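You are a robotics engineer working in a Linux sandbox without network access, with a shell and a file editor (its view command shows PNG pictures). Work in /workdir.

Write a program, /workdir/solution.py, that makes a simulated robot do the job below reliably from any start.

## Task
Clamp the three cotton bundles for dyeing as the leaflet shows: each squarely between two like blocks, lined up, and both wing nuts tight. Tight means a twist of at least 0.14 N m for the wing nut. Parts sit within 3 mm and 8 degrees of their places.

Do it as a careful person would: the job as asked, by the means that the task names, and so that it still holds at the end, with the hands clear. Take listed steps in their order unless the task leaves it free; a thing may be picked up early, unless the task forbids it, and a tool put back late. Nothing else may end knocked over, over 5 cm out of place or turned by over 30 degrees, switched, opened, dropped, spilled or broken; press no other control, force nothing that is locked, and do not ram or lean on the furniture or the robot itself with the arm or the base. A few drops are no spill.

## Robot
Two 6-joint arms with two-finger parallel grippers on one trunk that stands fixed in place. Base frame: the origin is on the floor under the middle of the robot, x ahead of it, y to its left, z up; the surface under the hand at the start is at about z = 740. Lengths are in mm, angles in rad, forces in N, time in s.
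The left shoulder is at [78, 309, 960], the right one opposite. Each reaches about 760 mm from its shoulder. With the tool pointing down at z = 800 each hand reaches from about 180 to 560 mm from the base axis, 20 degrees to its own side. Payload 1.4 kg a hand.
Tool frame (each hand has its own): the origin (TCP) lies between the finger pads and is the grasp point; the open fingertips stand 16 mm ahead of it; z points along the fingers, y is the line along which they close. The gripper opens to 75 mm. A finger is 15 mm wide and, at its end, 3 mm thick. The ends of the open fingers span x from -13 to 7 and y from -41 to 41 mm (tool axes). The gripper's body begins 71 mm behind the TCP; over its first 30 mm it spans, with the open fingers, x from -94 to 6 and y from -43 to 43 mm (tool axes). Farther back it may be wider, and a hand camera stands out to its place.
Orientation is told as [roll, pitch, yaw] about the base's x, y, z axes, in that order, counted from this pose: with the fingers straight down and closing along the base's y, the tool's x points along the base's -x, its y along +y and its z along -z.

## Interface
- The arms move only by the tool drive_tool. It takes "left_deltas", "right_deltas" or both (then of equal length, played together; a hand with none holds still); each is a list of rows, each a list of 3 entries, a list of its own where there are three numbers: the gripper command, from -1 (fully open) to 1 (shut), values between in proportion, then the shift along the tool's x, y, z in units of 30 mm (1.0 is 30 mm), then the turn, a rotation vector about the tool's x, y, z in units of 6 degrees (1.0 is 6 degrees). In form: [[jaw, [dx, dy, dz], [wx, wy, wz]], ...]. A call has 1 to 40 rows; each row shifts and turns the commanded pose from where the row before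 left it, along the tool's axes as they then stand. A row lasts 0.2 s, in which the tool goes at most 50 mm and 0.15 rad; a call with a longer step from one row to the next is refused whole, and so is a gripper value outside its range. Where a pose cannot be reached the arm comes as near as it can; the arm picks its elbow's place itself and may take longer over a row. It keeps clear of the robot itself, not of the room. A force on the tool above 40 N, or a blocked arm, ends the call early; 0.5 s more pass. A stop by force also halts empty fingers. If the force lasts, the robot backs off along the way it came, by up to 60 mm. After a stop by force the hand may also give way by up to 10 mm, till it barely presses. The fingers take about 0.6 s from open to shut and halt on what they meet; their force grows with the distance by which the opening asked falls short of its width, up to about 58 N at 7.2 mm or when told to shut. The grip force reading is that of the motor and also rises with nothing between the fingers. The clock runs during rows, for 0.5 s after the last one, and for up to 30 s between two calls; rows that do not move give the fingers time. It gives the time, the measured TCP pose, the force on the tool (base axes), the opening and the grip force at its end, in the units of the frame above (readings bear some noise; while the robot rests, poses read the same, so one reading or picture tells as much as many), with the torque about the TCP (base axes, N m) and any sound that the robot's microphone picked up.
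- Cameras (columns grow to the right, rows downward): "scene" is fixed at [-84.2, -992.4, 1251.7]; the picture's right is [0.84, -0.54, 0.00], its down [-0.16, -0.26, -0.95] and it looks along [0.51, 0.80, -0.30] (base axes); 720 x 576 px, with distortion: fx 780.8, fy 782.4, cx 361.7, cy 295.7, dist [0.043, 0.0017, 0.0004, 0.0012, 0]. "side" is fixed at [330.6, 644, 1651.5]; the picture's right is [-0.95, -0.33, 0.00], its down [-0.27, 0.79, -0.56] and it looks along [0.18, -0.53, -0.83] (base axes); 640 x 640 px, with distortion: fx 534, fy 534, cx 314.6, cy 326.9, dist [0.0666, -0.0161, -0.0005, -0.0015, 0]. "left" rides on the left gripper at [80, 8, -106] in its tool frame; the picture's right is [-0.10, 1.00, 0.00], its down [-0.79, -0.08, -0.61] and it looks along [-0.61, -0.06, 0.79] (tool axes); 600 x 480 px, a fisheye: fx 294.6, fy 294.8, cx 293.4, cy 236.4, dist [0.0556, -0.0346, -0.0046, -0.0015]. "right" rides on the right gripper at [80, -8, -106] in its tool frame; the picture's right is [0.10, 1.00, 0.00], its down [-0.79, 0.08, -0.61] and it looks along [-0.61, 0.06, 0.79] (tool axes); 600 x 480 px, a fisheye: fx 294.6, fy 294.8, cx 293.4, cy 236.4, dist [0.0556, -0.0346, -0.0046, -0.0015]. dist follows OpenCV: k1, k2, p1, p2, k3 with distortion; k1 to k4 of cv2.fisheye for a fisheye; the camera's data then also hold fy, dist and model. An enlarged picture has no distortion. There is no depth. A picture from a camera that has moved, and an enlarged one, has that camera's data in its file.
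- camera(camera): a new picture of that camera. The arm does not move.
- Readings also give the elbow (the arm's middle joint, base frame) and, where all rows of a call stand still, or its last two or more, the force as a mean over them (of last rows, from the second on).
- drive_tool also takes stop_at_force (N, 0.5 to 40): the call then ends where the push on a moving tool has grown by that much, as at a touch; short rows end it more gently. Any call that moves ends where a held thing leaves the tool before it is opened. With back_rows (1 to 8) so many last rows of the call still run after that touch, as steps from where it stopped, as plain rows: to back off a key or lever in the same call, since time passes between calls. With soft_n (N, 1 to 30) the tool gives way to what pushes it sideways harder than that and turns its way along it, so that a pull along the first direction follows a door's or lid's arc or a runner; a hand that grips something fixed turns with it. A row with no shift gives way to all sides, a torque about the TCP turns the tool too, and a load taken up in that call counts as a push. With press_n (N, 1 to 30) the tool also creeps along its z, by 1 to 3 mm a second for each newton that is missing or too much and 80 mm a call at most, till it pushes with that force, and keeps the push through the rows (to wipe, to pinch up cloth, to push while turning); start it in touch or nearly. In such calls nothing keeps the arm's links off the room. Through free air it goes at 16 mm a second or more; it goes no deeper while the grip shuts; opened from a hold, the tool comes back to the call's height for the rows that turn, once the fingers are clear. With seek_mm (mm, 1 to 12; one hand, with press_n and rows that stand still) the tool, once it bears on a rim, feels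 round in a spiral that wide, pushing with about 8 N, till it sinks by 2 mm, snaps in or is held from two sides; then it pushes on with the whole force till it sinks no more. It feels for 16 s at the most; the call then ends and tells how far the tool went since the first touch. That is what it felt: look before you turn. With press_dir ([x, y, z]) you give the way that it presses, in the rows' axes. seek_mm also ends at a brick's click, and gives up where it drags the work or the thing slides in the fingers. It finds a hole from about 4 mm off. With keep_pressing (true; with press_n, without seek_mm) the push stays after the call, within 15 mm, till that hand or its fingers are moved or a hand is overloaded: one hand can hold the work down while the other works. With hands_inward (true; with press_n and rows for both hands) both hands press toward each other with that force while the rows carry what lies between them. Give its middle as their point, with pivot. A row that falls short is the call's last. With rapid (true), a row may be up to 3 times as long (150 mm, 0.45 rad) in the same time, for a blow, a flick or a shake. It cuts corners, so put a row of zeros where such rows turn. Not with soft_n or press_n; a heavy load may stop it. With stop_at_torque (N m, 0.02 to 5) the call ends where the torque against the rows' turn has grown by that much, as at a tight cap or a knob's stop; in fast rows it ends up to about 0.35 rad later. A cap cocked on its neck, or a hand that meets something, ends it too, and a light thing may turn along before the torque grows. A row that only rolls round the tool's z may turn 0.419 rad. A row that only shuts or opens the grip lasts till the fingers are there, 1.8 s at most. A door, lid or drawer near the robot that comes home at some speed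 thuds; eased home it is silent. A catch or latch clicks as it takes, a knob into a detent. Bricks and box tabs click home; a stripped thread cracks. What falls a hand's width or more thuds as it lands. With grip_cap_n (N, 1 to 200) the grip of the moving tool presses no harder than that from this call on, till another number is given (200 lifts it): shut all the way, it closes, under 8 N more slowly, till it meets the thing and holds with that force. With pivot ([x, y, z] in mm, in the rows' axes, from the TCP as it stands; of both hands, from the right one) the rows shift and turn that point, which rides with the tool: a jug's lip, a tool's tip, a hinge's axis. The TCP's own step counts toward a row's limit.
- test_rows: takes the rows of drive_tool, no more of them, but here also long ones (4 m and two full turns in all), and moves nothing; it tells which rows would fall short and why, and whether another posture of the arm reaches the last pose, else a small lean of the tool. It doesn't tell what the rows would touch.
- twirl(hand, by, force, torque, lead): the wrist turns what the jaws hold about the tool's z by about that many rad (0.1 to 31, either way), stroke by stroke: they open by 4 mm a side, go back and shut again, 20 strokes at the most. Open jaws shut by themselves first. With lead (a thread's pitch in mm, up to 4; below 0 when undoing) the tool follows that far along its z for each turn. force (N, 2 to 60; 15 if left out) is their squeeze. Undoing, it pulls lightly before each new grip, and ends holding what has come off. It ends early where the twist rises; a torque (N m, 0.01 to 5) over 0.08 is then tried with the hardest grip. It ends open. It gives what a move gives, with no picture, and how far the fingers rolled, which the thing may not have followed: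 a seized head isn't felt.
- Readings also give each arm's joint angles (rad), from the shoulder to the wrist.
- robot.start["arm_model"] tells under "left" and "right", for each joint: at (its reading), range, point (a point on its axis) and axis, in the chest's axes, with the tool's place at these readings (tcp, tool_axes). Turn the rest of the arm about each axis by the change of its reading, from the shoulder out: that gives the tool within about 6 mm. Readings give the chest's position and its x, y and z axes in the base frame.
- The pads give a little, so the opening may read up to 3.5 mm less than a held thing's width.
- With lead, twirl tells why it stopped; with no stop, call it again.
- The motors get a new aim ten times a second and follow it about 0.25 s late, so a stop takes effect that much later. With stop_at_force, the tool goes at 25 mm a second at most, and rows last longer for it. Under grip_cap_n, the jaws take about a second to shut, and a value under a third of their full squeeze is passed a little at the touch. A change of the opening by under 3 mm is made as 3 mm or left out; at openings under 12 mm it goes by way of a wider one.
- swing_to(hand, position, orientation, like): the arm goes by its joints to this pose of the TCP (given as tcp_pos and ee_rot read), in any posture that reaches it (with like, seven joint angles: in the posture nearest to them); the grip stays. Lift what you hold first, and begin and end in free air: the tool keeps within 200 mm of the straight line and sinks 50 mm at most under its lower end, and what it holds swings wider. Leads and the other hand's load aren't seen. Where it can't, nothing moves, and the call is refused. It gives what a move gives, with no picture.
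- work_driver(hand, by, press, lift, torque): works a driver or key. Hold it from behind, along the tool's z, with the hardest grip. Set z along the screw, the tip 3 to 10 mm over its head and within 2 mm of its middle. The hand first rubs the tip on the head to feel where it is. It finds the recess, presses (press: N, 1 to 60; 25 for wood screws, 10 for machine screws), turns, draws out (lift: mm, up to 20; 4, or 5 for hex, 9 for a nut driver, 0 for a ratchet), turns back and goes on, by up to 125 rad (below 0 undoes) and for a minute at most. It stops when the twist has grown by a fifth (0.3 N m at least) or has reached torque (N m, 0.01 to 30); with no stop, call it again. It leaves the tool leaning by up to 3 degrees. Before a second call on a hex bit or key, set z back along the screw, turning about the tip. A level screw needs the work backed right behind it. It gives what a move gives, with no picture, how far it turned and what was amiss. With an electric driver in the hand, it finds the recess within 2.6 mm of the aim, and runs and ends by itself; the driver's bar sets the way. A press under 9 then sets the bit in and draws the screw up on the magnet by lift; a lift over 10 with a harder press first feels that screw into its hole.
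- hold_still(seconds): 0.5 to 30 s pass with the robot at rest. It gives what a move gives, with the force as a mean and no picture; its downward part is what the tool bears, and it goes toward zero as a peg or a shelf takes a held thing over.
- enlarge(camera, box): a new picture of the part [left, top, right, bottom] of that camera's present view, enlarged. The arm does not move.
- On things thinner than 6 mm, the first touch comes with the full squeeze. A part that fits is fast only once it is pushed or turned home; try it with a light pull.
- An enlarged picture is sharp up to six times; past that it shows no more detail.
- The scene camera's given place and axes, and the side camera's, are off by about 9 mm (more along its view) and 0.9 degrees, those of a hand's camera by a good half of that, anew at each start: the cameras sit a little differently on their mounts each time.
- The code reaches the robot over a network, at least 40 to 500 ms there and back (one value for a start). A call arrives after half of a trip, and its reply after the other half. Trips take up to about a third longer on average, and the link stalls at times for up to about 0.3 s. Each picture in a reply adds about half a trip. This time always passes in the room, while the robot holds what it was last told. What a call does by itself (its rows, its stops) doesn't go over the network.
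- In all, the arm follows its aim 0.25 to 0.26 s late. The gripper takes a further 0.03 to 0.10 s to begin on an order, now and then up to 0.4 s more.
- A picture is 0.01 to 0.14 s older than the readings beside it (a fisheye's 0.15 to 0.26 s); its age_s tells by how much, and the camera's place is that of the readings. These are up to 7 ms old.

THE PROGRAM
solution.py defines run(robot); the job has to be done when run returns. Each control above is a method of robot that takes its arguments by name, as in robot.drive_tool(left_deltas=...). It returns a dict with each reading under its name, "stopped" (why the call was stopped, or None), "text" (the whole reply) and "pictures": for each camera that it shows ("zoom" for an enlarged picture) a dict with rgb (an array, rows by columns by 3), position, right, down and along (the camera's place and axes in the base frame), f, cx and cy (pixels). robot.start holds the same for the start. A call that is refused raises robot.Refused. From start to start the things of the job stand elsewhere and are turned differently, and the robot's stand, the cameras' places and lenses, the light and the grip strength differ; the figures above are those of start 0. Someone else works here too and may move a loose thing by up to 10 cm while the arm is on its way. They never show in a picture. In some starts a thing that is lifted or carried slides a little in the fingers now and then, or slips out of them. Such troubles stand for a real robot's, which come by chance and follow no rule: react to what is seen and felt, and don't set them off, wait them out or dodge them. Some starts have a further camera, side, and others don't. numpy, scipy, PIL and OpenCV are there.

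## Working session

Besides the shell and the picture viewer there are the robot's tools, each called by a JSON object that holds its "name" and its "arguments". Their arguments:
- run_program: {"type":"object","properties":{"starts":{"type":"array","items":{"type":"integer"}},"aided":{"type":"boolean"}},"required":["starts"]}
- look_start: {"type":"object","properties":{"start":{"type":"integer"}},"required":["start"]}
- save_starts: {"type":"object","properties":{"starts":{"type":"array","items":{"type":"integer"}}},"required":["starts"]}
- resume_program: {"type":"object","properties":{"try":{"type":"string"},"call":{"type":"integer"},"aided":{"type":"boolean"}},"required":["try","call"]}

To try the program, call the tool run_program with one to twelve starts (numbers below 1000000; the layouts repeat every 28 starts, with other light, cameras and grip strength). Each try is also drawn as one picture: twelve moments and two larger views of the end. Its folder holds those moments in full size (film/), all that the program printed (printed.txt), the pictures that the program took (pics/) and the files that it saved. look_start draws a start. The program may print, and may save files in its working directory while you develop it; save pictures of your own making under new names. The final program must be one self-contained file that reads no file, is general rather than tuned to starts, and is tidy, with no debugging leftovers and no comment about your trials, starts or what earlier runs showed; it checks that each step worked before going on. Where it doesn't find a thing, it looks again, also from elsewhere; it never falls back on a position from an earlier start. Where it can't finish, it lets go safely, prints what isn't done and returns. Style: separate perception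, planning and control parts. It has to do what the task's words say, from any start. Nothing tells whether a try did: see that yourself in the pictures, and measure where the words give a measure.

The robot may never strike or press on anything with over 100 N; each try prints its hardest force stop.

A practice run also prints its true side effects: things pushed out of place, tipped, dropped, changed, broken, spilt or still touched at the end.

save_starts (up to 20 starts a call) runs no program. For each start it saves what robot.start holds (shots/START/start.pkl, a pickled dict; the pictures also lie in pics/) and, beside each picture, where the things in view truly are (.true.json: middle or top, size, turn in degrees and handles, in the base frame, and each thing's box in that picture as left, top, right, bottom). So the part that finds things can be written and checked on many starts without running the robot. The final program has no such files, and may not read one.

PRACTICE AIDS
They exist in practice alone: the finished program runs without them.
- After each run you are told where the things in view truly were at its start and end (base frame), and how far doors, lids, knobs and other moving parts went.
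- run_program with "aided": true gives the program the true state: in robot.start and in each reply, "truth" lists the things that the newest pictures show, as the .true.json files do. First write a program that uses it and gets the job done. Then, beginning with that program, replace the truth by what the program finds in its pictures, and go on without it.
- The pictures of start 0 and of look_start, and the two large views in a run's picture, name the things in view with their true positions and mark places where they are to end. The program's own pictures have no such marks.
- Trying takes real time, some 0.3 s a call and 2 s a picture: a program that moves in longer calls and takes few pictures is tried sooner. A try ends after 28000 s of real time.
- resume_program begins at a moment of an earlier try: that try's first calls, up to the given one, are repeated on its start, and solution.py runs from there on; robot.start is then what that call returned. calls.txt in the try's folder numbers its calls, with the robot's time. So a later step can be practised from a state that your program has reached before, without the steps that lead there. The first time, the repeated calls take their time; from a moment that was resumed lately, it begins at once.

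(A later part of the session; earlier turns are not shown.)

```bash
cd /workdir/dev; ls; wc -l p*.py; cat p7_job.py
```

```text
bias.py
bias2.py
build.py
cal.pkl
cal2.pkl
common.py
e1.py
e2.py
e3.py
e4.py
ed.py
end049.txt
end067.txt
fitview.py
g1.py
g10.py
g11.py
g12.py
g2.py
g3.py
g4.py
g5.py
g6.py
g7.py
g8.py
g9.py
kin.py
lg.sh
lib.py
m_bar.py
m_drag.py
m_drag2.py
m_drop.py
m_dropbar.py
m_lean.py
m_none.py
m_nut.py
m_nut2.py
m_nut3.py
m_nut4.py
m_nuts.py
m_obs.py
m_one.py
m_recheck.py
m_rest.py
m_slab.py
m_stack.py
m_tilt.py
m_track.py
mont.py
p0_geometry.py
p1_shapes.py
p2_vision.py
p3_arm.py
p4_scene.py
p5_plan.py
p6_control.py
p7_job.py
pics.py
probe_truth.py
rock.py
t_bars.py
t_barsize.py
t_cam.py
t_col.py
t_col2.py
t_cover.py
t_creep.py
t_draw.py
t_draw2.py
t_fallen.py
t_leaf.py
t_match.py
t_nut.py
t_plan.py
t_replay.py
t_resid.py
t_size.py
t_str.py
t_strip.py
t_stroke.py
t_tr2.py
t_trace.py
t_watch.py
tail.py
v0.py
verify.py
w1.txt
w2.txt
walk.py
   120 p0_geometry.py
   193 p1_shapes.py
   331 p2_vision.py
   255 p3_arm.py
   341 p4_scene.py
   411 p5_plan.py
   149 p6_control.py
   599 p7_job.py
     6 pics.py
    18 probe_truth.py
  2423 total


# ======================================================================================
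# The job
# ======================================================================================

# Poses for looking over the table: azimuth to the arm's own side, radius, height, pitch.
LOOKOUTS = [(-22, 340, 930, 15), (-22, 460, 910, 15), (15, 400, 930, 15), (-45, 400, 900, 15),
            (0, 270, 900, 8), (35, 330, 900, 15), (0, 500, 880, 22)]
TRIES = 16
JUST_SET = spread(1.5, 1.5, 2.5, 2.5)
JOGGED = spread(0.7, 0.1, 0.05, 0.3)
STACKED = spread(1.5, 0.25, 0.3, 2.5)
SEATED = spread(0.35, 0.2, 0.2, 0.2)
DRAGGED = spread(4, 0.1, 0.05, 1.8)
KNOCKED = spread(4, 0.3, 0.5, 8)
FIRST_TURNS = [(60 * DEG, 0.5), (50 * DEG, 3), (70 * DEG, 1)]      # angle, and how far the nut is pressed on
MOST_STROKES = 30
ARM_STIFFNESS = 4.6                      # N to a millimetre of bending that the readings do not show
TIGHT, AMPLY_TIGHT = 0.14, 0.26          # N m


class Unfinished(Exception):
    """The job cannot be brought to its end."""


@dataclass
class Slot:
    """A place on the base, and the part that has been brought there."""
    label: str
    shape: Shape
    place: np.ndarray
    tolerance: float = 2.0               # how far off the part may lie; it widens with each attempt
    lead: float = 0.0                    # how far beyond the place it is laid, as seen from the arm
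    part: Part = None
    brought: list = field(default_factory=list)      # the part of each attempt
    tight: bool = False

    @property
    def is_pocket(self):
        return self.place[2, 3] < BOARD_TOP


def leaflet_slots():
    """The places in the order in which the leaflet fills them."""
    def blocks(label, z, **limits):
        return [Slot(f'{label} {shape.name} block', shape, shift(*POCKETS[shape.name], z), **limits)
                for shape in BLOCKS]

    bundles = [Slot(f'bundle on the {name} block', BUNDLE, shift(x, 0, POCKET_FLOOR + 16), tolerance=1.15)
               for name, (x, _) in POCKETS.items()]
    bar = Slot('bar', BAR, shift(z=POCKET_FLOOR + 52))
    nuts = [Slot(f'wing nut by the {name} blocks', NUT, shift(x, 0, BAR_TOP))
            for name, x in zip(('round', 'triangle'), STUDS)]
    # The bar may carry the upper blocks along by the play of its holes, toward the arm that turns the nuts.
    upper = blocks('upper', POCKET_FLOOR + 36, tolerance=0.9, lead=0.7)
    return blocks('lower', POCKET_FLOOR) + bundles + upper + [bar] + nuts


class Job:
    def __init__(self, robot):
        self.scene = Scene(robot)
        self.base = self.scene.base
        self.planner = Planner(self.scene)
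        self.hands = {arm: Hand(robot, self.planner, arm) for arm in self.scene.arms}
        self.slots = leaflet_slots()
        self.taken_from = None

    def hand_for(self, arm):
        """This arm's hand, once the other one is out of its way."""
        for other, hand in self.hands.items():
            if other is not arm and not hand.parked():
                hand.park()
        return self.hands[arm]

    # ---------------------------------------------------------------- looking

    def look_from(self, arm, azimuth, radius, z, pitch):
        hand = self.hand_for(arm)
        azimuth *= DEG * arm.side
        hand.set_opening(WIDEST_OPENING)
        hand.travel(tool_pose(arm.point(azimuth, radius, z), azimuth, pitch * DEG))
        if not arm.calibrated:
            self.scene.calibrate_camera(arm)
        self.scene.scan(arm)

    def search(self):
        """Look from one place after another until every part is found."""
        for lookout, arm in itertools.product(LOOKOUTS, self.scene.arms):
            if not self.scene.missing():
                return
            self.look_from(arm, *lookout)

    def survey(self):
        for arm in self.scene.arms:
            self.scene.calibrate_camera(arm)
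            self.scene.scan(arm)
        for arm, lookout in itertools.product(self.scene.arms, LOOKOUTS[:3]):
            self.look_from(arm, *lookout)
        self.search()
        for arm in self.scene.arms:
            arm.errors.loosen(0.2 * ARM_ERRORS)
        return True

    def inspect(self, arm, part):
        """Measure a part that the hand stands over."""
        (part if part.holder is None else self.base).local.loosen(NUDGED)
        seen = part in self.scene.scan(arm)
        if part.found and (part.holder is not None or part.shape is NUT):
            seen = self.scene.measure_closely(arm, part)
        if not seen and part.holder is self.base:
            self.hands[arm].rise(LOOK_HEIGHT)
            seen = self.scene.measure_afresh(arm, part)
        if not seen:
            part.lose()
            raise Trouble(f'the {part.shape.name} is not where it was')

    def check_hold(self, arm, part):
        """Measure how the part sits in the fingers."""
        if not self.scene.follow(arm, part):
            raise Trouble(f'the {part.shape.name} is not seen in the hand')

    # ---------------------------------------------------------------- taking and setting down

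    def stand_over(self, hand, part, grasp):
        """Bring the tool by sight to above a pose that is given in the part's frame; gives that pose."""
        planned = part.pose
        tool = planned @ grasp
        for _ in range(3):
            hand.travel(shift(z=LOOK_HEIGHT) @ tool)
            self.inspect(hand.arm, part)
            aimed, tool = tool, part.shape.turned_like(part.pose, planned) @ grasp
            change = twist_between(aimed, tool)
            if length(change[:3]) > 30 or length(change[3:]) > 0.3:
                break
            if length(change[:3]) < 2.5:
                return tool
        raise Trouble(f'the {part.shape.name} has moved')

    def take(self, part, move):
        hand, grip = self.hand_for(move.arm), GRIPS[part.shape.name]
        self.planner.failed_grasps.append(part.pose @ move.grasp)
        hand.set_opening(grip.opening)
        tool = self.stand_over(hand, part, move.grasp)
        if self.planner.clearance(gripper_shape(grip.opening), tool, part) < 0.5:
            raise Trouble(f'no room to take the {part.shape.name}')
        hand.drive([tool], speed=SLOW)
        if abs(hand.close(grip.force) - grip.width + 1) > 5:
            raise Trouble(f'the fingers missed the {part.shape.name}')
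        self.planner.failed_grasps.pop()
        if part.holder is None:
            self.taken_from = flat_on_table(part.pose)
        part.put(hand.arm, part.pose, spread(1.5, 0.5, 1.5, 2))
        if part.shape is BAR:
            part.local.reset(squared_in_jaws(part.local.value), 0.6 * part.play())
        hand.rise(LOOK_HEIGHT)

    def let_go(self, hand, part, holder):
        part.put(holder, part.pose, JUST_SET)
        hand.open(GRIPS[part.shape.name].release)
        hand.rise(LOOK_HEIGHT)

    def set_down(self, part, goal):
        """Set a held part on the table."""
        hand = self.hands[part.holder]
        goal = self.planner.best_turn(hand.arm, part, goal, inverse(part.local.value))[1]
        hand.travel(shift(z=LOOK_HEIGHT) @ goal @ inverse(part.local.value))
        self.scene.scan(hand.arm)
        if not self.scene.follow(hand.arm, part) and not hand.feels(part):
            raise Trouble(f'the {part.shape.name} has slipped out of the hand')
        hand.touch_down(goal @ inverse(part.local.value))
        self.let_go(hand, part, None)
        part.put(None, flat_on_table(part.pose), NUDGED)

    def draw_in(self, part, arm, tools):
        """Set the shut fingers on the part or behind it, and draw it along."""
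        hand, planned = self.hand_for(arm), part.position
        hand.set_opening(GRIPS[part.shape.name].opening)
        self.stand_over(hand, part, inverse(part.pose) @ tools[0])
        tools = [shift(*part.position - planned) @ tool for tool in tools]
        hand.close(20)
        tips = apply(tools[0], SHUT_TIPS)
        draw = hand.hook if tips[:, 2].min() < part.position[2] + 2 * HOOK_HEIGHT else hand.drag
        step = apply(draw(tools), SHUT_TIPS).mean(0) - tips.mean(0)
        part.put(None, flat_on_table(shift(*step[:2]) @ part.pose), spread(8, 0.3, 0.3, 10))
        hand.rise(LOOK_HEIGHT)
        hand.open(WIDEST_OPENING)
        self.inspect(arm, part)

    def bring(self, part, receiver, final_goal=None, kept_free=()):
        """Bring a part to where the receiving arm can take it, or a step nearer to that."""
        if move := self.planner.relay(part, receiver, final_goal, kept_free):
            self.take(part, move)
            self.set_down(part, move.goal)
        elif way := self.planner.drag(part, receiver):
            self.draw_in(part, *way)
        else:
            raise Trouble(f'no way to move the {part.shape.name}')

    # ---------------------------------------------------------------- the base

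    def slide_base(self, path):
        move = self.planner.stud_grasp(path)
        if move is None:
            raise Trouble('no stud is within reach')
        hand = self.hand_for(move.arm)
        hand.set_opening(40)
        hand.drive([self.stand_over(hand, self.base, move.grasp)], speed=SLOW)
        if not 2 < hand.close(STUD_GRIP.force) < 9:
            raise Trouble('the fingers missed the stud')
        hand.drive([place @ move.grasp for place in path], speed=SLOW)
        self.base.put(None, path[-1], spread(8, 0.3, 0.3, 8))
        hand.open(40)
        hand.rise(LOOK_HEIGHT + 20)
        self.inspect(hand.arm, self.base)

    def position_base(self, leeway=0):
        """One step toward having the base where an arm reaches all of it; tells whether it is there."""
        if not self.base.found:
            raise Trouble('the base is not found')
        if self.planner.stretch(self.planner.builder(self.base.pose), self.base.pose)[0] <= leeway:
            return True
        path, in_way = self.planner.base_move()
        if in_way:
            self.bring(in_way[0], self.planner.builder(path[-1]), kept_free=[(BASE, place) for place in path])
        elif path:
            self.slide_base(path)
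        return path is None

    # ---------------------------------------------------------------- stacking

    def sight(self, arm, part):
        """Measure both the held part and the base."""
        self.base.local.loosen(JOGGED)
        part.local.loosen(0.3 * IN_FINGERS)
        if part.shape is NUT:
            self.scene.measure_clamp(arm)
            return self.scene.measure_stud(arm, part)
        seen = any(other is self.base or other.settled for other in self.scene.scan(arm))
        self.check_hold(arm, part)
        return seen

    def line_up(self, hand, part, place, within, rounds=5):
        """Bring the held part by sight to a place in the base's frame."""
        for _ in range(rounds):
            hand.travel(self.base.pose @ place @ inverse(part.local.value))
            if not self.sight(hand.arm, part) and within > 2:
                self.base.found = False
                raise Trouble('the base is not where it was')
            miss = twist_between(self.base.pose @ place, part.pose)
            log('  line_up', _fmt(miss))
            if length(miss[:2]) < within and 20 * abs(miss[5]) < within:
                return

    def aim(self, slot):
        """Where in the base's frame the slot's part is to be laid."""
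        azimuth = self.planner.builder(self.base.pose).polar(self.base.position)[0]
        return shift(*slot.lead * heading(azimuth - yaw_of(self.base.pose))) @ slot.place

    def insert(self, part, slot):
        hand = self.hands[part.holder]
        goal = self.planner.best_turn(hand.arm, part, self.base.pose @ self.aim(slot), inverse(part.local.value))[1]
        place = inverse(self.base.pose) @ goal
        self.line_up(hand, part, shift(z=35) @ place, 6)
        if slot.is_pocket:
            self.line_up(hand, part, shift(z=10) @ place, 0.5)
            hand.drive([self.base.pose @ shift(z=-0.5) @ place @ inverse(part.local.value)], speed=CREEP)
        else:
            self.line_up(hand, part, shift(z=16) @ place, 2)
            self.line_up(hand, part, shift(z=1.5) @ place, 0.6 * slot.tolerance, rounds=8)
        log('  down', _fmt(twist_between(self.base.pose @ place, part.pose)))
        self.let_go(hand, part, self.base)
        if not slot.is_pocket:
            part.local.reset(level_pose(*part.local.value[:2, 3], place[2, 3], yaw_of(part.local.value)), STACKED)
        self.inspect(hand.arm, part)

    def watch(self, hand, stands, bar):
        """Measure the bar and the base from each stand; gives where its holes are from the studs' tips."""
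        self.base.local.loosen(0.5 * JOGGED)
        bar.local.loosen(0.3 * bar.play())
        if isinstance(bar.holder, Arm):
            bar.holder.drift.loosen(0.5 * DRIFT)
        seen = False
        for stand in sorted(stands, key=lambda stand: length((stand - hand.arm.pose)[:3, 3])):
            if length((stand - hand.arm.pose)[:3, 3]) > 15:
                hand.travel(stand)
            seen |= self.scene.measure_ends(hand.arm, bar)
        if not seen:
            raise Trouble('the bar is not seen over the base')
        holes = apply(inverse(self.base.pose) @ bar.pose, [(x, 0, 0) for x in STUDS])
        misses = holes[np.argsort(holes[:, 0])] - [(x, 0, STUD_TOP) for x in STUDS]
        log('  watch', misses[0], misses[1], _err(self, bar)[-45:])
        return misses

    def fit_bar(self, bar, slot):
        hand = self.hands[bar.holder]
        goal = self.planner.best_turn(hand.arm, bar, self.base.pose @ slot.place, inverse(bar.local.value))[1]
        turned = pose((inverse(self.base.pose) @ goal)[:3, :3])

        def over_studs(first, second):
            """The tool's pose at which the holes are so high over the studs' tips."""
            lean = shift(z=STUD_TOP + (first + second) / 2) @ turn(y=(first - second) / (STUDS[1] - STUDS[0]))
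            return self.base.pose @ lean @ turned @ inverse(bar.local.value)

        def engage(end, *heights):
            hand.drive([over_studs(*heights)], speed=CREEP)
            for width in (3.0, 4.5, None):
                if watch()[end, 2] < -2.8:
                    return True
                if width:
                    hand.stir(over_studs(*heights), width)
            return False

        hand.travel(over_studs(22, 28))
        watcher = next(other for other in self.hands.values() if other is not hand)
        watcher.set_opening(WIDEST_OPENING)
        stands = self.planner.watch_poses(watcher.arm, hand.arm, over_studs(8, 8))
        watch = functools.partial(self.watch, watcher, stands, bar)
        for _ in range(4):
            watch()
            for _ in range(3):
                hand.travel(over_studs(4, 10))
                if np.abs((watch() - [(0, 0, 4), (0, 0, 10)]) * (1, 1, 0.5)).max() < 1.0:
                    break
            if engage(0, -5, 3) and engage(1, -7, -5):
                hand.drive([over_studs(-12, -12)], speed=CREEP)
                if watch()[:, 2].max() < -8:
                    break
            hand.rise(30, CREEP)
        else:
            raise Trouble('the bar does not go over the studs')
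        hand.drive([over_studs(*[slot.place[2, 3] - STUD_TOP - 0.5] * 2)], speed=CREEP)
        self.let_go(hand, bar, self.base)
        watch()

    def sits(self, part, slot, leeway=0.0):
        if part.shape is NUT:
            return part.holder is self.base
        miss = twist_between(slot.shape.turned_like(self.aim(slot), part.local.value), part.local.value)
        log('  sits', slot.label, _fmt(miss))
        allowed = min(slot.tolerance + leeway + 0.2 * (len(slot.brought) - 1), 2.4)
        level = abs(miss[2]) < 2.5 and length(miss[3:5]) < 3.5 * DEG
        return level and length(miss[:2]) < allowed and abs(miss[5]) < 4 * DEG

    def stacks(self):
        """For each pocket, the filled slots that lie loose on its block, from the bottom up."""
        return [[slot for slot in pair if slot.part] for pair in zip(self.slots[3:6], self.slots[6:9])]

    def doubt_stacks(self):
        """Until the bar holds the stacks down, a thing that falls may have shifted them."""
        if not self.scene.bar.settled:
            for slot in itertools.chain(*self.stacks()):
                slot.part.put(self.base, slot.part.pose, KNOCKED)

    def stacks_in_doubt(self):
        return [stack for stack in self.stacks() if not all(slot.part.settled for slot in stack)]

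    def review(self, stack):
        """Measure a stack anew; a slot whose part is out of place counts as empty, like the one above it."""
        hand, top = self.hand_for(self.planner.builder(self.base.pose)), stack[-1].part.position
        hand.set_opening(WIDEST_OPENING)
        hand.travel(tool_pose(top + (0, 0, 20 + LOOK_HEIGHT), hand.arm.polar(top)[0], PITCHES[0]))
        self.base.local.loosen(NUDGED)
        self.scene.scan(hand.arm)
        for slot in reversed(stack):
            if not self.scene.follow(hand.arm, slot.part):
                slot.part.lose()
        sound, gone = True, not all(slot.part.found for slot in stack)
        for slot in stack:
            sound = slot.part.settled = sound and slot.part.found and self.sits(slot.part, slot, leeway=0.5)
            if not sound:
                slot.part = None
        if gone:
            raise Trouble('a stack has been knocked down')

    def fill(self):
        """One step toward having a part in the first empty slot; tells whether it is there."""
        if not self.position_base(leeway=math.inf if self.scene.bar.settled else 12):
            return False
        if self.scene.bar in self.scene.on_table():
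            for stack in self.stacks_in_doubt():
                self.review(stack)
        slot = next(slot for slot in self.slots if slot.part is None)
        if len(slot.brought) > TRIES:
            raise Unfinished(f'the {slot.label} does not stay in place')
        if slot.brought and not slot.brought[-1].found:
            # It is not on the table, so it may lie in the slot, and nothing else must be laid there.
            slot.brought[-1].put(self.base, self.base.pose @ slot.place, 2 * JUST_SET)
            slot.brought[-1].found = True
        strays = self.scene.standing(*self.scene.on_table(), *(other.part for other in self.slots))
        if strays and (self.stacks_in_doubt() or [part.shape for part in strays] != [slot.shape]):
            self.bring(max(strays, key=self.height_on_base), self.planner.builder(self.base.pose))
            return False
        parts = strays or [part for part in self.scene.on_table() if part.shape is slot.shape]
        if not parts:
            raise Trouble(f'no {slot.shape.name} is found')
        return self.supply(slot, parts)

    def supply(self, slot, parts):
        """Lay the handiest of the parts in the slot, or bring one nearer; tells whether the slot is filled."""
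        goal = self.base.pose @ slot.place
        moves = [(self.planner.direct(part, goal), part) for part in parts]
        moves = [(move, part) for move, part in moves if move]
        if not moves:
            part = min(parts, key=lambda part: min(arm.polar(part.position)[1] for arm in self.scene.arms))
            self.bring(part, self.planner.builder(self.base.pose), goal)
            return False
        move, part = min(moves, key=lambda option: option[0].cost)
        self.take(part, move)
        self.check_hold(move.arm, part)
        slot.brought.append(part)
        {BAR: self.fit_bar, NUT: self.start_nut}.get(part.shape, self.insert)(part, slot)
        if not self.sits(part, slot):
            return False
        slot.part, part.settled = part, part.shape is not NUT
        if slot.is_pocket or part.shape is BAR:
            part.local.reset(slot.shape.turned_like(slot.place, part.local.value), SEATED)
        return True

    # ---------------------------------------------------------------- the nuts

    def height_on_base(self, part):
        return apply(inverse(self.base.pose), part.position)[2]

    def is_on_stud(self, hand, nut):
        """Whether the pressed nut has sunk over the stud's tip, allowing for the give of the arm."""
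        give = max(0.0, hand.reply[hand.arm.name + '_force'][2]) / ARM_STIFFNESS
        self.base.local.loosen(DRAGGED)
        self.sight(hand.arm, nut)
        log('  pressed', _abs(shift(z=-STUD_TOP) @ inverse(self.base.pose) @ nut.pose), 'give %.1f' % give)
        return self.height_on_base(nut) + give < STUD_TOP - 2

    def start_nut(self, nut, slot):
        """Set the held nut on its stud and give it its first half turn."""
        hand, tip = self.hands[nut.holder], shift(slot.place[0, 3], 0, STUD_TOP)
        for _ in range(4):
            room = self.planner.stroke_room(hand.arm, self.base.pose @ tip @ inverse(nut.local.value))
            place = tip @ turn(z=2 * STROKE_END - room)
            self.line_up(hand, nut, shift(z=30) @ place, 6)
            self.line_up(hand, nut, shift(z=12) @ place, 0.6)
            with contextlib.suppress(Trouble):
                hand.drive([self.base.pose @ shift(z=-2.5) @ place @ inverse(nut.local.value)], speed=CREEP)
            turned = sum(hand.screw(nut.position, angle, advance)[0] for angle, advance in FIRST_TURNS)
            if self.is_on_stud(hand, nut):
                break
            # The nut stays pressed while it is turned back, so that one which is wedged cannot swing the clamp round.
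            hand.screw(nut.position, -turned, 0)
            hand.rise(25, CREEP)
            self.base.local.loosen(2 * DRAGGED)
        else:
            raise Trouble('the nut does not go on the stud')
        on_base = inverse(self.base.pose) @ nut.pose
        self.let_go(hand, nut, self.base)
        nut.local.reset(level_pose(tip[0, 3], 0, on_base[2, 3], yaw_of(on_base)), spread(0.2, 1.5, 0.5, 4))

    def follow_nut(self, arm, nut):
        """Measure a nut on its stud, and the clamp, which may have been dragged or turned."""
        nut.local.loosen(spread(0, 0.2, 0, 6))
        self.base.local.loosen(DRAGGED)
        if not self.scene.measure_stud(arm, nut):
            self.base.local.loosen(4 * DRAGGED)
            if not (self.scene.measure_clamp(arm) and self.scene.measure_stud(arm, nut)):
                raise Trouble('the nut is not seen on its stud')
        log('  nut', _abs(nut.local.value), 'base', _abs(self.base.pose))

    def grip_nut(self, hand, nut, grasp):
        """Open the fingers, turn them back round the nut, and grip it for a new stroke.

        Looking from both ends of the stroke tells how the hand's axis leans from the stud's.
        """
        arm, grip = hand.arm, GRIPS['nut']
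        hand.open(grip.release)
        self.follow_nut(arm, nut)
        hand.drive(self.planner.sweep(arm, arm.pose, self.planner.stroke_start(arm, nut.pose, grasp)))
        self.follow_nut(arm, nut)
        hand.drive([NUT.turned_like(nut.pose, arm.pose @ inverse(grasp)) @ grasp], speed=CREEP)
        if abs(hand.close(grip.force) - grip.width + 1) > 3:
            raise Trouble('the fingers missed the wings')

    def turn_nut(self, hand, nut, home, torques):
        """One stroke, in smaller steps the nearer the nut is to tight; tells whether it came tight.

        The loose clamp slips on the table at about 0.25 N m, so a nut that turns the clamp along is tight too.
        A hand that keeps pulling one way rocks the clamp till the stacks creep, so the stroke draws toward home.
        """
        clamp_yaw, step = yaw_of(self.base.pose), math.pi
        hub, aim = apply(inverse(hand.arm.pose), nut.position), nut.position[:2]
        homeward = unit(home - aim) * min(1.2 * length(home - aim), 3.0)
        while (room := self.planner.stroke_room(hand.arm, hand.arm.pose)) > 3 * DEG:
            bearing = torques[-1] - np.median(torques) > 0.07
            if self.height_on_base(nut) < BAR_TOP + 2 or step < math.pi:
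                step = 3 * DEG if bearing else 12 * DEG
            angle, axis = min(step, room), apply(hand.arm.pose, hub)
            aim = aim + homeward * angle / math.pi
            advance = THREAD_PITCH * angle / (2 * math.pi) + 0.25 * bearing
            turned, torque = hand.screw(axis, angle, advance, aim - axis[:2])
            if abs(hand.arm.opening - GRIPS['nut'].width) > 4:
                raise Trouble('the wings slipped out of the fingers')
            nut.local.value = nut.local.value @ level_pose(0, 0, -THREAD_PITCH * turned / (2 * math.pi), -turned)
            torques.append(torque)
            held_up = turned < angle - 4 * DEG
            if torque > 0.11 or held_up:
                self.follow_nut(hand.arm, nut)
                twist = torque - np.median(torques)
                log('  twist %.2f' % twist, 'along %.1f' % (wrap(clamp_yaw - yaw_of(self.base.pose)) / DEG))
                if self.height_on_base(nut) < BAR_TOP + 3 and (
                        twist > AMPLY_TIGHT or torque > TIGHT and wrap(clamp_yaw - yaw_of(self.base.pose)) > 2.5 * DEG):
                    return True
                if held_up and step < math.pi:
                    raise Trouble('the hand is held up')
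                step = min(step, 12 * DEG) if held_up else step
        return False

    def tighten(self, slot):
        """Screw the nut down stroke by stroke until it is tight."""
        nut, move = slot.part, self.planner.turning(slot.part)
        if move is None:
            raise Trouble('the nut is out of reach')
        hand, torques = self.hand_for(move.arm), [0.03]
        hand.set_opening(GRIPS['nut'].release)
        hand.travel(shift(z=30) @ self.planner.stroke_start(hand.arm, nut.pose, move.grasp))
        self.follow_nut(hand.arm, nut)
        home = nut.position[:2]
        for _ in range(MOST_STROKES):
            self.grip_nut(hand, nut, move.grasp)
            if self.turn_nut(hand, nut, home, torques):
                hand.open(GRIPS['nut'].release)
                hand.rise(LOOK_HEIGHT)
                slot.tight = True
                return True
        raise Trouble('the nut does not come tight')

    # ---------------------------------------------------------------- the whole

    def empty_hands(self):
        """Put back what the hands hold, and note what they have lost."""
        for arm, hand in self.hands.items():
            for part in self.scene.parts:
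                if part.holder is arm and hand.feels(part):
                    self.set_down(part, self.taken_from)
                elif part.holder is arm:
                    part.lose()
                    self.doubt_stacks()
            if hand.jaw > 0.99:
                hand.open(min(WIDEST_OPENING, arm.opening + 14))

    def recover(self, afresh):
        """Empty the hands, and find what is missing, or else everything afresh."""
        self.empty_hands()
        if afresh:
            self.scene.forget()
        for arm, hand in self.hands.items():
            if arm.pose[2, 3] < TABLE_Z + 130 and self.scene.missing():
                hand.rise(TABLE_Z + 140 - arm.pose[2, 3], FAST)
                self.scene.scan(arm)
        self.search()

    def persist(self, step, *arguments):
        """Repeat a step until it tells that it is done."""
        trouble, troubles = None, 0
        for attempt in range(TRIES):
            try:
                if trouble or attempt == TRIES // 2:
                    self.recover(afresh=troubles % 4 == 0 or not trouble)
                trouble = None
                if step(*arguments):
                    return
            except Trouble as error:
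                trouble, troubles = error, troubles + 1
        raise Unfinished(trouble or 'a step did not work out')

    def stand_back(self):
        with contextlib.suppress(Trouble):
            self.empty_hands()
        for hand in self.hands.values():
            with contextlib.suppress(Trouble):
                hand.park()

    def run(self):
        try:
            self.persist(self.survey)
            self.persist(self.position_base)
            while not all(slot.part for slot in self.slots):
                self.persist(self.fill)
            for slot in self.slots[-2:]:
                self.persist(self.tighten, slot)
        except Unfinished as reason:
            print(f'Stopped: {reason}.')
        self.stand_back()
        undone = [f'the {slot.label} is not in place' for slot in self.slots if slot.part is None]
        undone += [f'the {slot.label} is not tight' for slot in self.slots[-2:] if not slot.tight]
        if undone:
            print('Not done: ' + '; '.join(undone) + '.')
        else:
            print('The three bundles are clamped and both wing nuts are tight.')


def run(robot):
    Job(robot).run()
```

```bash
cd /workdir/dev; cat p6_control.py
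```

```text
# ======================================================================================
# Control
# ======================================================================================

FAST, SLOW, CREEP = 36.0, 12.0, 4.0      # millimetres in a row
ROW_TURN = 0.13
MOST_ROWS = 40
LEAST_ELBOW = 0.28                       # an arm that is straighter than this gets out of control


class Trouble(Exception):
    """A step went wrong, and has to be planned anew."""


def steps_between(start, end, speed):
    """The poses along a straight move, one for each row."""
    twist = twist_between(start, end)
    count = max(1, math.ceil(max(length(twist[:3]) / speed, length(twist[3:]) / ROW_TURN)))
    return [start @ twist_pose(twist * (k + 1) / count) for k in range(count)]


class Hand:
    """Moves an arm's tool to true poses, and works its gripper."""

    def __init__(self, robot, planner, arm):
        self.robot, self.planner, self.arm = robot, planner, arm
        self.jaw = -1.0
        self.reply = robot.start

    def _send(self, twists, **options):
        rows = [[self.jaw, (twist[:3] / 30).tolist(), (twist[3:] / (6 * DEG)).tolist()] for twist in twists]
        try:
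            self.reply = self.robot.drive_tool(**{self.arm.name + '_deltas': rows}, **options)
        except self.robot.Refused as refusal:
            raise Trouble(str(refusal)) from refusal
        self.arm.note(self.reply)

    def _wait(self, rows, **options):
        self._send(np.zeros((rows, 6)), **options)

    def drive(self, *legs, speed=FAST, rest=2, **options):
        """Go along each leg, a list of poses, with a pause between one leg and the next."""
        reads = [self.arm.read]
        for leg in legs:
            for read in map(self.arm.reading_for, leg):
                if self.arm.joints(read)[2] < LEAST_ELBOW:
                    raise Trouble('the arm is too short for that')
                reads += steps_between(reads[-1], read, speed)
            reads.append(reads[-1])
        reads += reads[-1:] * (rest - 1)
        for first in range(0, len(reads) - 1, MOST_ROWS):
            batch = reads[first:first + MOST_ROWS + 1]
            self._send(map(twist_between, batch, batch[1:]), **options)
            if self.reply['stopped']:
                raise Trouble(self.reply['stopped'])
            if length((self.arm.read - batch[-1])[:3, 3]) > 18:
                raise Trouble('the arm did not get there')

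    def _run_up(self, goal):
        """A pose from which the joints come to the goal always the same way, which takes up their play."""
        sideways = heading(self.arm.polar(goal[:3, 3])[0] + math.pi / 2)
        return pose(rotation((0, 0, 1 * DEG)) @ goal[:3, :3], goal[:3, 3] + 4 * sideways + (0, 0, 6))

    def travel(self, goal):
        """Go to a pose in free air, over the top of whatever stands between."""
        goal = self.planner.within_reach(self.arm, goal)
        run_up = self._run_up(goal)
        step = twist_between(self.arm.pose, goal)
        near = length((goal - self.arm.pose)[:2, 3]) < 12 and length(step[3:]) < 0.2
        route = [] if near else self.planner.route(self.arm, run_up)
        self.drive(*[leg for leg in (route[:1], route[1:], [run_up], [goal]) if leg])

    def rise(self, height, speed=SLOW):
        self.drive([self.planner.within_reach(self.arm, shift(z=height) @ self.arm.pose)], speed=speed)

    def touch_down(self, tool):
        """Come down to a pose, or to where the held part meets the table before that."""
        self.drive([shift(z=7) @ tool], speed=SLOW, rest=1)
        with contextlib.suppress(Trouble):
            self.drive([tool], speed=CREEP / 2, stop_at_force=12)

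    def stir(self, tool, width):
        """Circle ever wider about a pose, so that a hole which rests on a stud finds it."""
        self.drive([shift(*(1 + (width - 1) * share) * heading(6 * math.pi * share)) @ tool
                    for share in np.linspace(0, 1, 34)] + [tool], speed=SLOW)

    def hook(self, tools):
        """Come down behind a part, go along the poses, and lift off; gives the pose reached."""
        self.drive(tools[:1], tools[1:], speed=SLOW)
        reached = self.arm.pose
        self.rise(LOOK_HEIGHT)
        return reached

    def drag(self, tools):
        """Go along the poses while pressing down lightly, make up for the lag, and lift off; gives the pose reached."""
        def pressing():
            return {'press_n': 5, 'press_dir': (-self.arm.pose[2, :3]).tolist()}

        self.drive([shift(z=3) @ tools[0]], speed=SLOW, rest=1)
        self._wait(6, **pressing())
        for leg in (tools, tools[-1:]):
            sunk = shift(z=(self.arm.pose - leg[0])[2, 3])
            with contextlib.suppress(Trouble):
                self.drive([sunk @ tool for tool in leg], speed=2 * CREEP, **pressing())
        reached = self.arm.pose
        with contextlib.suppress(Trouble):
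            self.rise(LOOK_HEIGHT)
        return reached

    def screw(self, axis, angle, advance, sideways=(0.0, 0.0)):
        """Turn clockwise about the upright line through a point, which meanwhile sinks and shifts sideways.

        Gives the angle turned, and the torque against it.  A sharp rise of the torque ends the turn.
        """
        start, shares = self.arm.pose, np.linspace(0, 1, 1 + math.ceil(abs(angle) / 0.12))[1:]
        guard = {'stop_at_torque': 0.15} if abs(angle) > 0.5 else {}
        with contextlib.suppress(Trouble):
            self.drive([level_pose(*axis + share * np.r_[sideways, -advance], -share * angle) @ shift(*-axis) @ start
                        for share in shares], rest=3, **guard)
        turned = wrap(tool_yaw(start) - tool_yaw(self.arm.pose) - angle / 2) + angle / 2
        return turned, self.reply[self.arm.name + '_wrist_torque'][2]

    def set_opening(self, opening):
        """The fingers go to this opening during the next move."""
        self.jaw = 1 - 2 * opening / WIDEST_OPENING

    def open(self, opening):
        self.set_opening(opening)
        self._wait(3)

    def close(self, force):
        """Shut the fingers with this force; gives the width of what they hold."""
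        self.jaw = 1.0
        self._wait(6, grip_cap_n=force)
        return self.arm.opening

    def feels(self, part):
        """Whether the fingers stand as far apart as the part is wide."""
        return abs(self.arm.opening - GRIPS[part.shape.name].width) < 6

    def parked(self):
        azimuth, radius = self.arm.polar(self.arm.pose[:3, 3])
        return azimuth * self.arm.side > 0 and self.arm.pose[2, 3] > TABLE_Z + 150

    def park(self):
        azimuth = 25 * DEG * self.arm.side
        self.travel(tool_pose(self.arm.point(azimuth, 280, 940), azimuth, PITCHES[0]))
```

```bash
cd /workdir/dev; cat p4_scene.py
```

```text
# ======================================================================================
# Perception: looking with the hands' cameras
# ======================================================================================

GOOD_SUPPORT = 0.5
FISHEYE_SIZE = np.array([600, 480])


class Scene:
    """All that is known of the arms, the table and the parts, and the ways to learn more."""

    def __init__(self, robot):
        self.robot = robot
        self.estimate = Estimate()
        self.arms = [Arm(name, self.estimate, robot.start) for name in ('left', 'right')]
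        kinds = BLOCKS * 2 + [BUNDLE] * 3 + [BAR, BASE] + [NUT] * 2
        self.parts = [Part(shape, self.estimate) for shape in kinds]
        self.base, self.bar = (self.parts[kinds.index(shape)] for shape in (BASE, BAR))
        self.table_outline = np.zeros((0, 2), np.float32)
        self.table_depth = 0.0

    def standing(self, *but):
        """The parts whose places are known and that no hand holds."""
        holders = (None, self.base) if self.base.found else (None,)
        return [part for part in self.parts if part.found and part.holder in holders and part not in but]

    def on_table(self):
        return [part for part in self.standing() if part.holder is None]

    def room_on_table(self, point):
        """How far a point lies inside the table's edge, and short of the leaflet that stands behind the parts."""
        inside = cv2.pointPolygonTest(self.table_outline, (float(point[0]), float(point[1])), True)
        return min(inside, self.table_depth - point[0])

    # ---------------------------------------------------------------- pictures

    def _view(self, arm, reply):
        view = View(next(iter(reply['pictures'].values())))
        view.arm = arm
        arm.note_pose(view.pose @ inverse(arm.lens))         # a joint may have crept since the last move
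        return view

    def wide_view(self, arm):
        return self._view(arm, self.robot.camera(camera=arm.name))

    def close_view(self, arm, points, border):
        """An enlarged picture that holds the points in the room, with so many pixels about them."""
        uv = arm.fisheye.pixels(apply(inverse(arm.pose @ arm.camera_in_tool().value), points))
        half = np.clip(np.ptp(uv, axis=0).max() / 2 + border, 50, 160)
        middle = np.clip((uv.min(0) + uv.max(0)) / 2, half, FISHEYE_SIZE - half)
        box = [int(side) for side in (*(middle - half), *(middle + half))]
        return self._view(arm, self.robot.enlarge(camera=arm.name, box=box))

    def _stage(self, view, part=None):
        """Give the view its present best pose, and as screens all that may hide the part."""
        tool = inverse(view.arm.camera_in_tool().value)
        view.pose = view.arm.pose @ inverse(tool)
        view.screens = [(finger_shape(round(view.arm.opening)), tool, 1.5), (PALM, tool, 2.0)]
        view.screens += [(gripper_shape(round(arm.opening)), inverse(view.pose) @ arm.pose, 3.0)
                         for arm in self.arms if arm is not view.arm]
        for other in self.parts:
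            if part is not None and other.found and other is not part:
                margin = 1.5 if other.position[2] > part.position[2] + 3 else -0.5
                if part is self.base and other.settled and other.local.value[2, 3] < BOARD_TOP:
                    margin = 4.0
                view.screens.append((other.shape, inverse(view.pose) @ other.pose, margin))

    def _in_camera(self, view, part):
        if part.holder is view.arm:
            return view.arm.camera_in_tool().inverse() @ part.local.uncertain()
        return (view.arm.uncertain() @ view.arm.camera_in_tool()).inverse() @ part.uncertain()

    def _vagueness(self, view, part):
        """About how far the part may be from where the view is expected to show it."""
        return math.sqrt(np.trace(self.estimate.doubt(self._in_camera(view, part))[:3, :3]))

    # ---------------------------------------------------------------- measuring

    def calibrate_camera(self, arm):
        """Learn from the open fingers where the camera sits on the hand."""
        view = self._view(arm, self.robot.enlarge(camera=arm.name, box=[170, 120, 430, 380]))
        expected = arm.camera_in_tool().inverse()
        view.screens = [(PALM, expected.value, 8.0)]
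        fingers, doubt = finger_shape(WIDEST_OPENING), self.estimate.doubt(expected)
        fit = max((match(view, fingers, shift(z=depth) @ expected.value, doubt)
                   for depth in (0, -5, 5, -10, 10, -15, 15)), key=lambda fit: fit.support)
        arm.calibrated = fit.support > 0.7
        if arm.calibrated:
            self.estimate.absorb(expected, fit)

    def shown(self, view, part):
        """The share of the part's edges that the view should show."""
        self._stage(view, part)
        return project_edges(view, part.shape, inverse(view.pose) @ part.pose).shown

    def _fit(self, view, part, known=np.zeros((6, 6))):
        self._stage(view, part)
        expected = self._in_camera(view, part)
        doubt = np.linalg.inv(np.linalg.inv(self.estimate.doubt(expected)) + known)
        fit = match(view, part.shape, expected.value, doubt)
        if fit.shown < 0.12 and part.shape.radius < 60:
            fit.support = 0.0
        elif part.holder is not view.arm and colour_match(view, part.shape, fit.place) < 0.35:
            fit.support -= 0.22          # glare can wash a colour out, so very clear edges still count
        return fit

    def measure(self, view, part):
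        """Look for the part about where it is thought to be, and learn from it if it is there."""
        fit = self._fit(view, part)
        if fit.support < GOOD_SUPPORT:
            return False
        if self.estimate.weigh(self._in_camera(view, part), fit)[2] > 4.5:
            moved = self.base if part.settled else part
            moved.local.loosen(2 * moved.play())
            fit = max(self._fit(view, part), fit, key=lambda fit: fit.support)
        self.estimate.absorb(self._in_camera(view, part), fit)
        return True

    def _is_laden(self, part):
        return any(other.holder is part for other in self.parts)

    def _adopt(self, view, part, place):
        """Give the part the place of a patch, if its shape fits there."""
        before, fits, guesses = part.pose, [], [place]
        laden = self._is_laden(part)
        if part is self.base:
            guesses.append(place @ turn(z=math.pi))
        if laden:
            guesses = [max(guesses, key=lambda guess: guess[:3, 0] @ before[:3, 0])]
        for guess in guesses:
            part.put(None, guess, ON_TABLE)
            sight = unit(apply(inverse(guess), view.pose[:3, 3]))
            known = np.diag([0, 0, 0, 0, 0, (3 * DEG) ** -2 if part.shape.radius > 60 else 0.0])
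            known[:3, :3] = (np.eye(3) - np.outer(sight, sight)) / 4 ** 2
            fits.append(self._fit(view, part, known))
        fit = max(fits, key=lambda fit: fit.support)
        if fit.support < (0.6 if part.shape in (BASE, NUT) else 0.75) or fit.shown < (0.4 if laden else 0.7):
            part.put(None, before, ON_TABLE)
            return False
        part.put(None, flat_on_table(view.pose @ fit.place), ON_TABLE)
        self.estimate.absorb(self._in_camera(view, part), fit)
        part.found = True
        self.table_depth = max(self.table_depth, apply(part.pose, part.shape.corners)[:, 0].max() + 25)
        return True

    def _taken(self, view, point):
        """Whether a known part stands at this point of the table or hides it."""
        for other in self.standing() + [part for part in self.parts if isinstance(part.holder, Arm)]:
            back = inverse(other.pose)
            if other.shape.hides(apply(back, view.pose[:3, 3]), apply(back, [point + (0, 0, 10)]), 7.0)[0]:
                return True
        return False

    def missing(self, *shapes):
        return [part for part in self.parts if not part.found and (part.shape in shapes or not shapes)]

    def _guesses(self, view, shape):
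        """Places in the room at which the view may show a missing part of this shape."""
        if self.missing(shape):
            self._stage(view)
            yield from list(patches(view, shape))[:6]
        if self.missing(shape) and shape is not NUT:
            self._stage(view, self.missing(shape)[0])
            cover, place = best_cover(view, shape)
            if cover > (0.9 if shape.radius > 60 else 1.15):
                yield place

    def discover(self, view):
        """Search a wide view for the parts whose places are not known; for the base first, if it bears some."""
        base_first = self._is_laden(self.base) and not self.base.found
        for shape in [BASE] if base_first else BLOCKS + [BUNDLE, BASE, BAR, NUT]:
            for place in self._guesses(view, shape):
                self._stage(view)
                point = place[:3, 3]
                clear = view.shows(apply(inverse(view.pose), [point]))[0] and not self._taken(view, point)
                if self.missing(shape) and clear and length(point - view.pose[:3, 3]) < 560:
                    part = min(self.missing(shape), key=lambda part: length(part.position - point))
                    closer = self.close_view(view.arm, [point + (0, 0, 10)], 50) if shape is NUT else view
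                    self._adopt(closer, part, place)

    def _nearest_side(self, point):
        """How far the point lies outside the nearest part on the table, seen from above, and in which direction."""
        options = []
        for other in self.on_table():
            planes = other.shape.solids[0].planes
            sides = planes[np.abs(planes[:, 2]) < 0.9]
            outside = sides @ (*apply(inverse(other.pose), point), 1)
            options.append((outside.max(), other.pose[:3, :3] @ sides[outside.argmax(), :3]))
        return min(options, key=lambda option: option[0])

    def _askew_guesses(self, view, part):
        """Poses in the room at which the view may show a part that lies on another one or leans against it."""
        for z in TABLE_Z + np.array([5, 25, 50]):
            self._stage(view, part)
            cover, place = best_cover(view, part.shape, z)
            middle = place[:3, 3] + (0, 0, 12)
            distance, outward = self._nearest_side(middle)
            if cover > 0.7 and distance < part.shape.radius + 5 and length(middle - view.pose[:3, 3]) < 450:
                for tilt in (0, 20 * DEG, 40 * DEG):
                    turned = rotation(tilt * np.cross((0, 0, 1), outward)) @ place[:3, :3]
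                    yield pose(turned, middle) @ shift(z=-part.shape.height / 2)

    def _adopt_askew(self, view, part):
        """Search for a missing part that does not lie flat on the table; it is then reckoned with the base."""
        before, fits = part.pose, []
        for guess in self._askew_guesses(view, part):
            part.put(self.base, guess, ASKEW)
            fit = self._fit(view, part)
            foot = apply(view.pose, fit.place[:3, 3])
            if fit.shown > 0.8 and all(length(other.position - foot) > 14 for other in self.standing(self.base)):
                fits.append(fit)
        fit = max(fits, key=lambda fit: fit.support, default=None)
        part.put(None, before, ON_TABLE)
        if fit is None or fit.support < 0.8:
            return
        place = view.pose @ fit.place
        if all(other.shape.distance(apply(inverse(other.pose) @ place, part.shape.points)).min() > 8
               for other in self.standing()):
            self._adopt(view, part, flat_on_table(place))            # it has nothing to lean on
        else:
            part.put(self.base, place, ASKEW)
            self.estimate.absorb(self._in_camera(view, part), fit)
            part.found = True
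        log('  askew', part.shape.name, len(fits), fit and '%.2f' % fit.support, _abs(part.local.value), _err(self, part))

    def _note_table(self, view):
        self._stage(view)
        mask = cv2.erode((view.share('table') > 0.7).astype(np.uint8), np.ones((7, 7)))
        _, labels, stats, _ = cv2.connectedComponentsWithStats(mask)
        large = np.isin(labels, np.flatnonzero(stats[1:, cv2.CC_STAT_AREA] > 3000) + 1)
        ground = view.on_level(np.argwhere(large)[::7, ::-1], TABLE_Z)
        ground = ground[np.linalg.norm(ground - view.pose[:3, 3], axis=1) < 410, :2].astype(np.float32)
        if len(ground):
            self.table_outline = cv2.convexHull(np.vstack([self.table_outline, ground]))[:, 0]

    def measure_closely(self, arm, part):
        """Measure the part, and the settled ones under it, in one enlarged picture."""
        under = [other for other in self.standing(part)
                 if other.settled and length((other.position - part.position)[:2]) < 20]
        view = self.close_view(arm, np.vstack([apply(each.pose, each.shape.corners) for each in [part] + under]), 14)
        for other in under:
            if self.shown(view, other) > 0.2:
                self.measure(view, other)
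        return self.measure(view, part)

    def measure_afresh(self, arm, part):
        """Measure the part in a wide view, with more doubt of where it lies on its holder."""
        part.local.loosen(2 * part.play())
        return self.measure(self.wide_view(arm), part)

    def follow(self, arm, part):
        """Measure a part that may have shifted on its holder."""
        return self.measure_closely(arm, part) or self.measure_afresh(arm, part)

    def measure_ends(self, arm, bar):
        """Measure the base and the bar over it, in an enlarged picture of each end; tells whether the bar was seen."""
        box = np.array([(x, y, z) for x in (-30, 30) for y, z in ((-36, 0), (36, 0), (0, 130))])
        eye, seen = apply(arm.pose, arm.lens[:3, 3]), False
        for x in sorted(STUDS, key=lambda x: length(apply(self.base.pose, (x, 0, 0)) - eye)):
            view = self.close_view(arm, apply(self.base.pose, box + (x, 0, 0)), 6)
            view.depth_error = 0.02
            self.measure(view, self.base)
            seen |= self.measure(view, bar)
        return seen

    def measure_clamp(self, arm):
        """Measure the base and the bar on it in a wide view."""
        view = self.wide_view(arm)
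        return any([self.measure(view, part) for part in (self.bar, self.base)])

    def measure_stud(self, arm, nut):
        """Measure a nut, and the bar and the stud under it, in one enlarged picture."""
        x = math.copysign(STUDS[1], apply(inverse(self.base.pose), nut.position)[0])
        about = apply(self.base.pose, [(x + a, b, BAR_TOP) for a in (-22, 22) for b in (-22, 22)])
        view = self.close_view(arm, np.vstack([about, apply(nut.pose, NUT.corners)]), 4)
        bar_seen, _, nut_seen = (self.measure(view, part) for part in (self.bar, self.base, nut))
        return bar_seen and nut_seen

    def measure_stack(self, arm, parts):
        """Measure the parts of a stack, with the base and the bar as marks, in one enlarged picture."""
        foot = inverse(self.base.pose) @ parts[0].pose
        about = [(foot[0, 3] + x, y, z) for x in (-30, 30) for y, z in ((-36, 0), (36, 0), (-20, BAR_TOP), (20, BAR_TOP))]
        view = self.close_view(arm, apply(self.base.pose, about), 4)
        self.measure(view, self.base)
        self.measure(view, self.bar)
        return [self.measure(view, part) for part in parts]

    def _soundest_first(self, view, parts):
        """The parts in the order in which to measure them.

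        While the camera's pose is in doubt, a part that has been moved, or whose twin is taken for it,
        would mislead the estimate; so those go first that lie off their places as most others do.
        """
        if all(self._vagueness(view, part) > 7 for part in parts):
            fits = {part: self._fit(view, part) for part in parts}
            offsets = {part: unit(fit.place[:3, 3]) - unit(self._in_camera(view, part).value[:3, 3])
                       for part, fit in fits.items() if fit.support > GOOD_SUPPORT}
            common = np.median([np.zeros(3), *offsets.values()], axis=0)
            return sorted(parts, key=lambda part: length(offsets.get(part, 1.0) - common))
        return sorted(parts, key=lambda part: length(part.position - view.arm.pose[:3, 3]) - part.shape.radius)

    def scan(self, arm):
        """Take a wide view: follow up the standing parts, note which are gone, find missing ones.

        Gives the parts that were seen.
        """
        def distance(part):
            return length(part.position - view.pose[:3, 3])

        view = self.wide_view(arm)
        shown = {part: self.shown(view, part) for part in self.standing() if part.holder is None or part.settled}
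        in_view = [part for part in shown if shown[part] > (0.12 if part is self.base else 0.3)
                   and distance(part) < (260 if part.shape is NUT else 480)]
        seen = []
        for part in self._soundest_first(view, in_view):
            if part.settled and self._vagueness(view, part) > 12:
                continue                 # it could be mistaken for its neighbour
            if self.measure(view, part):
                seen.append(part)
            elif shown[part] > 0.75 and distance(part) < 380 and part.shape is not NUT and not part.settled:
                part.found = False
        unknown = self.missing()
        self.discover(view)
        for part in self.missing(*BLOCKS, BUNDLE, BAR):
            if part.went_astray and seen and self.base.found:
                self._adopt_askew(view, part)
        seen += [part for part in unknown if part.found]
        if len(seen) > 1:
            self._note_table(view)
        return seen

    def forget(self):
        """Doubt what has been learnt of the arms, and where things stand on the table."""
        for arm in self.arms:
            arm.errors.loosen(0.5 * ARM_ERRORS)
        for part in self.on_table():
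            if not self._is_laden(part):
                part.lose()
        self.base.local.loosen(5 * NUDGED)
```

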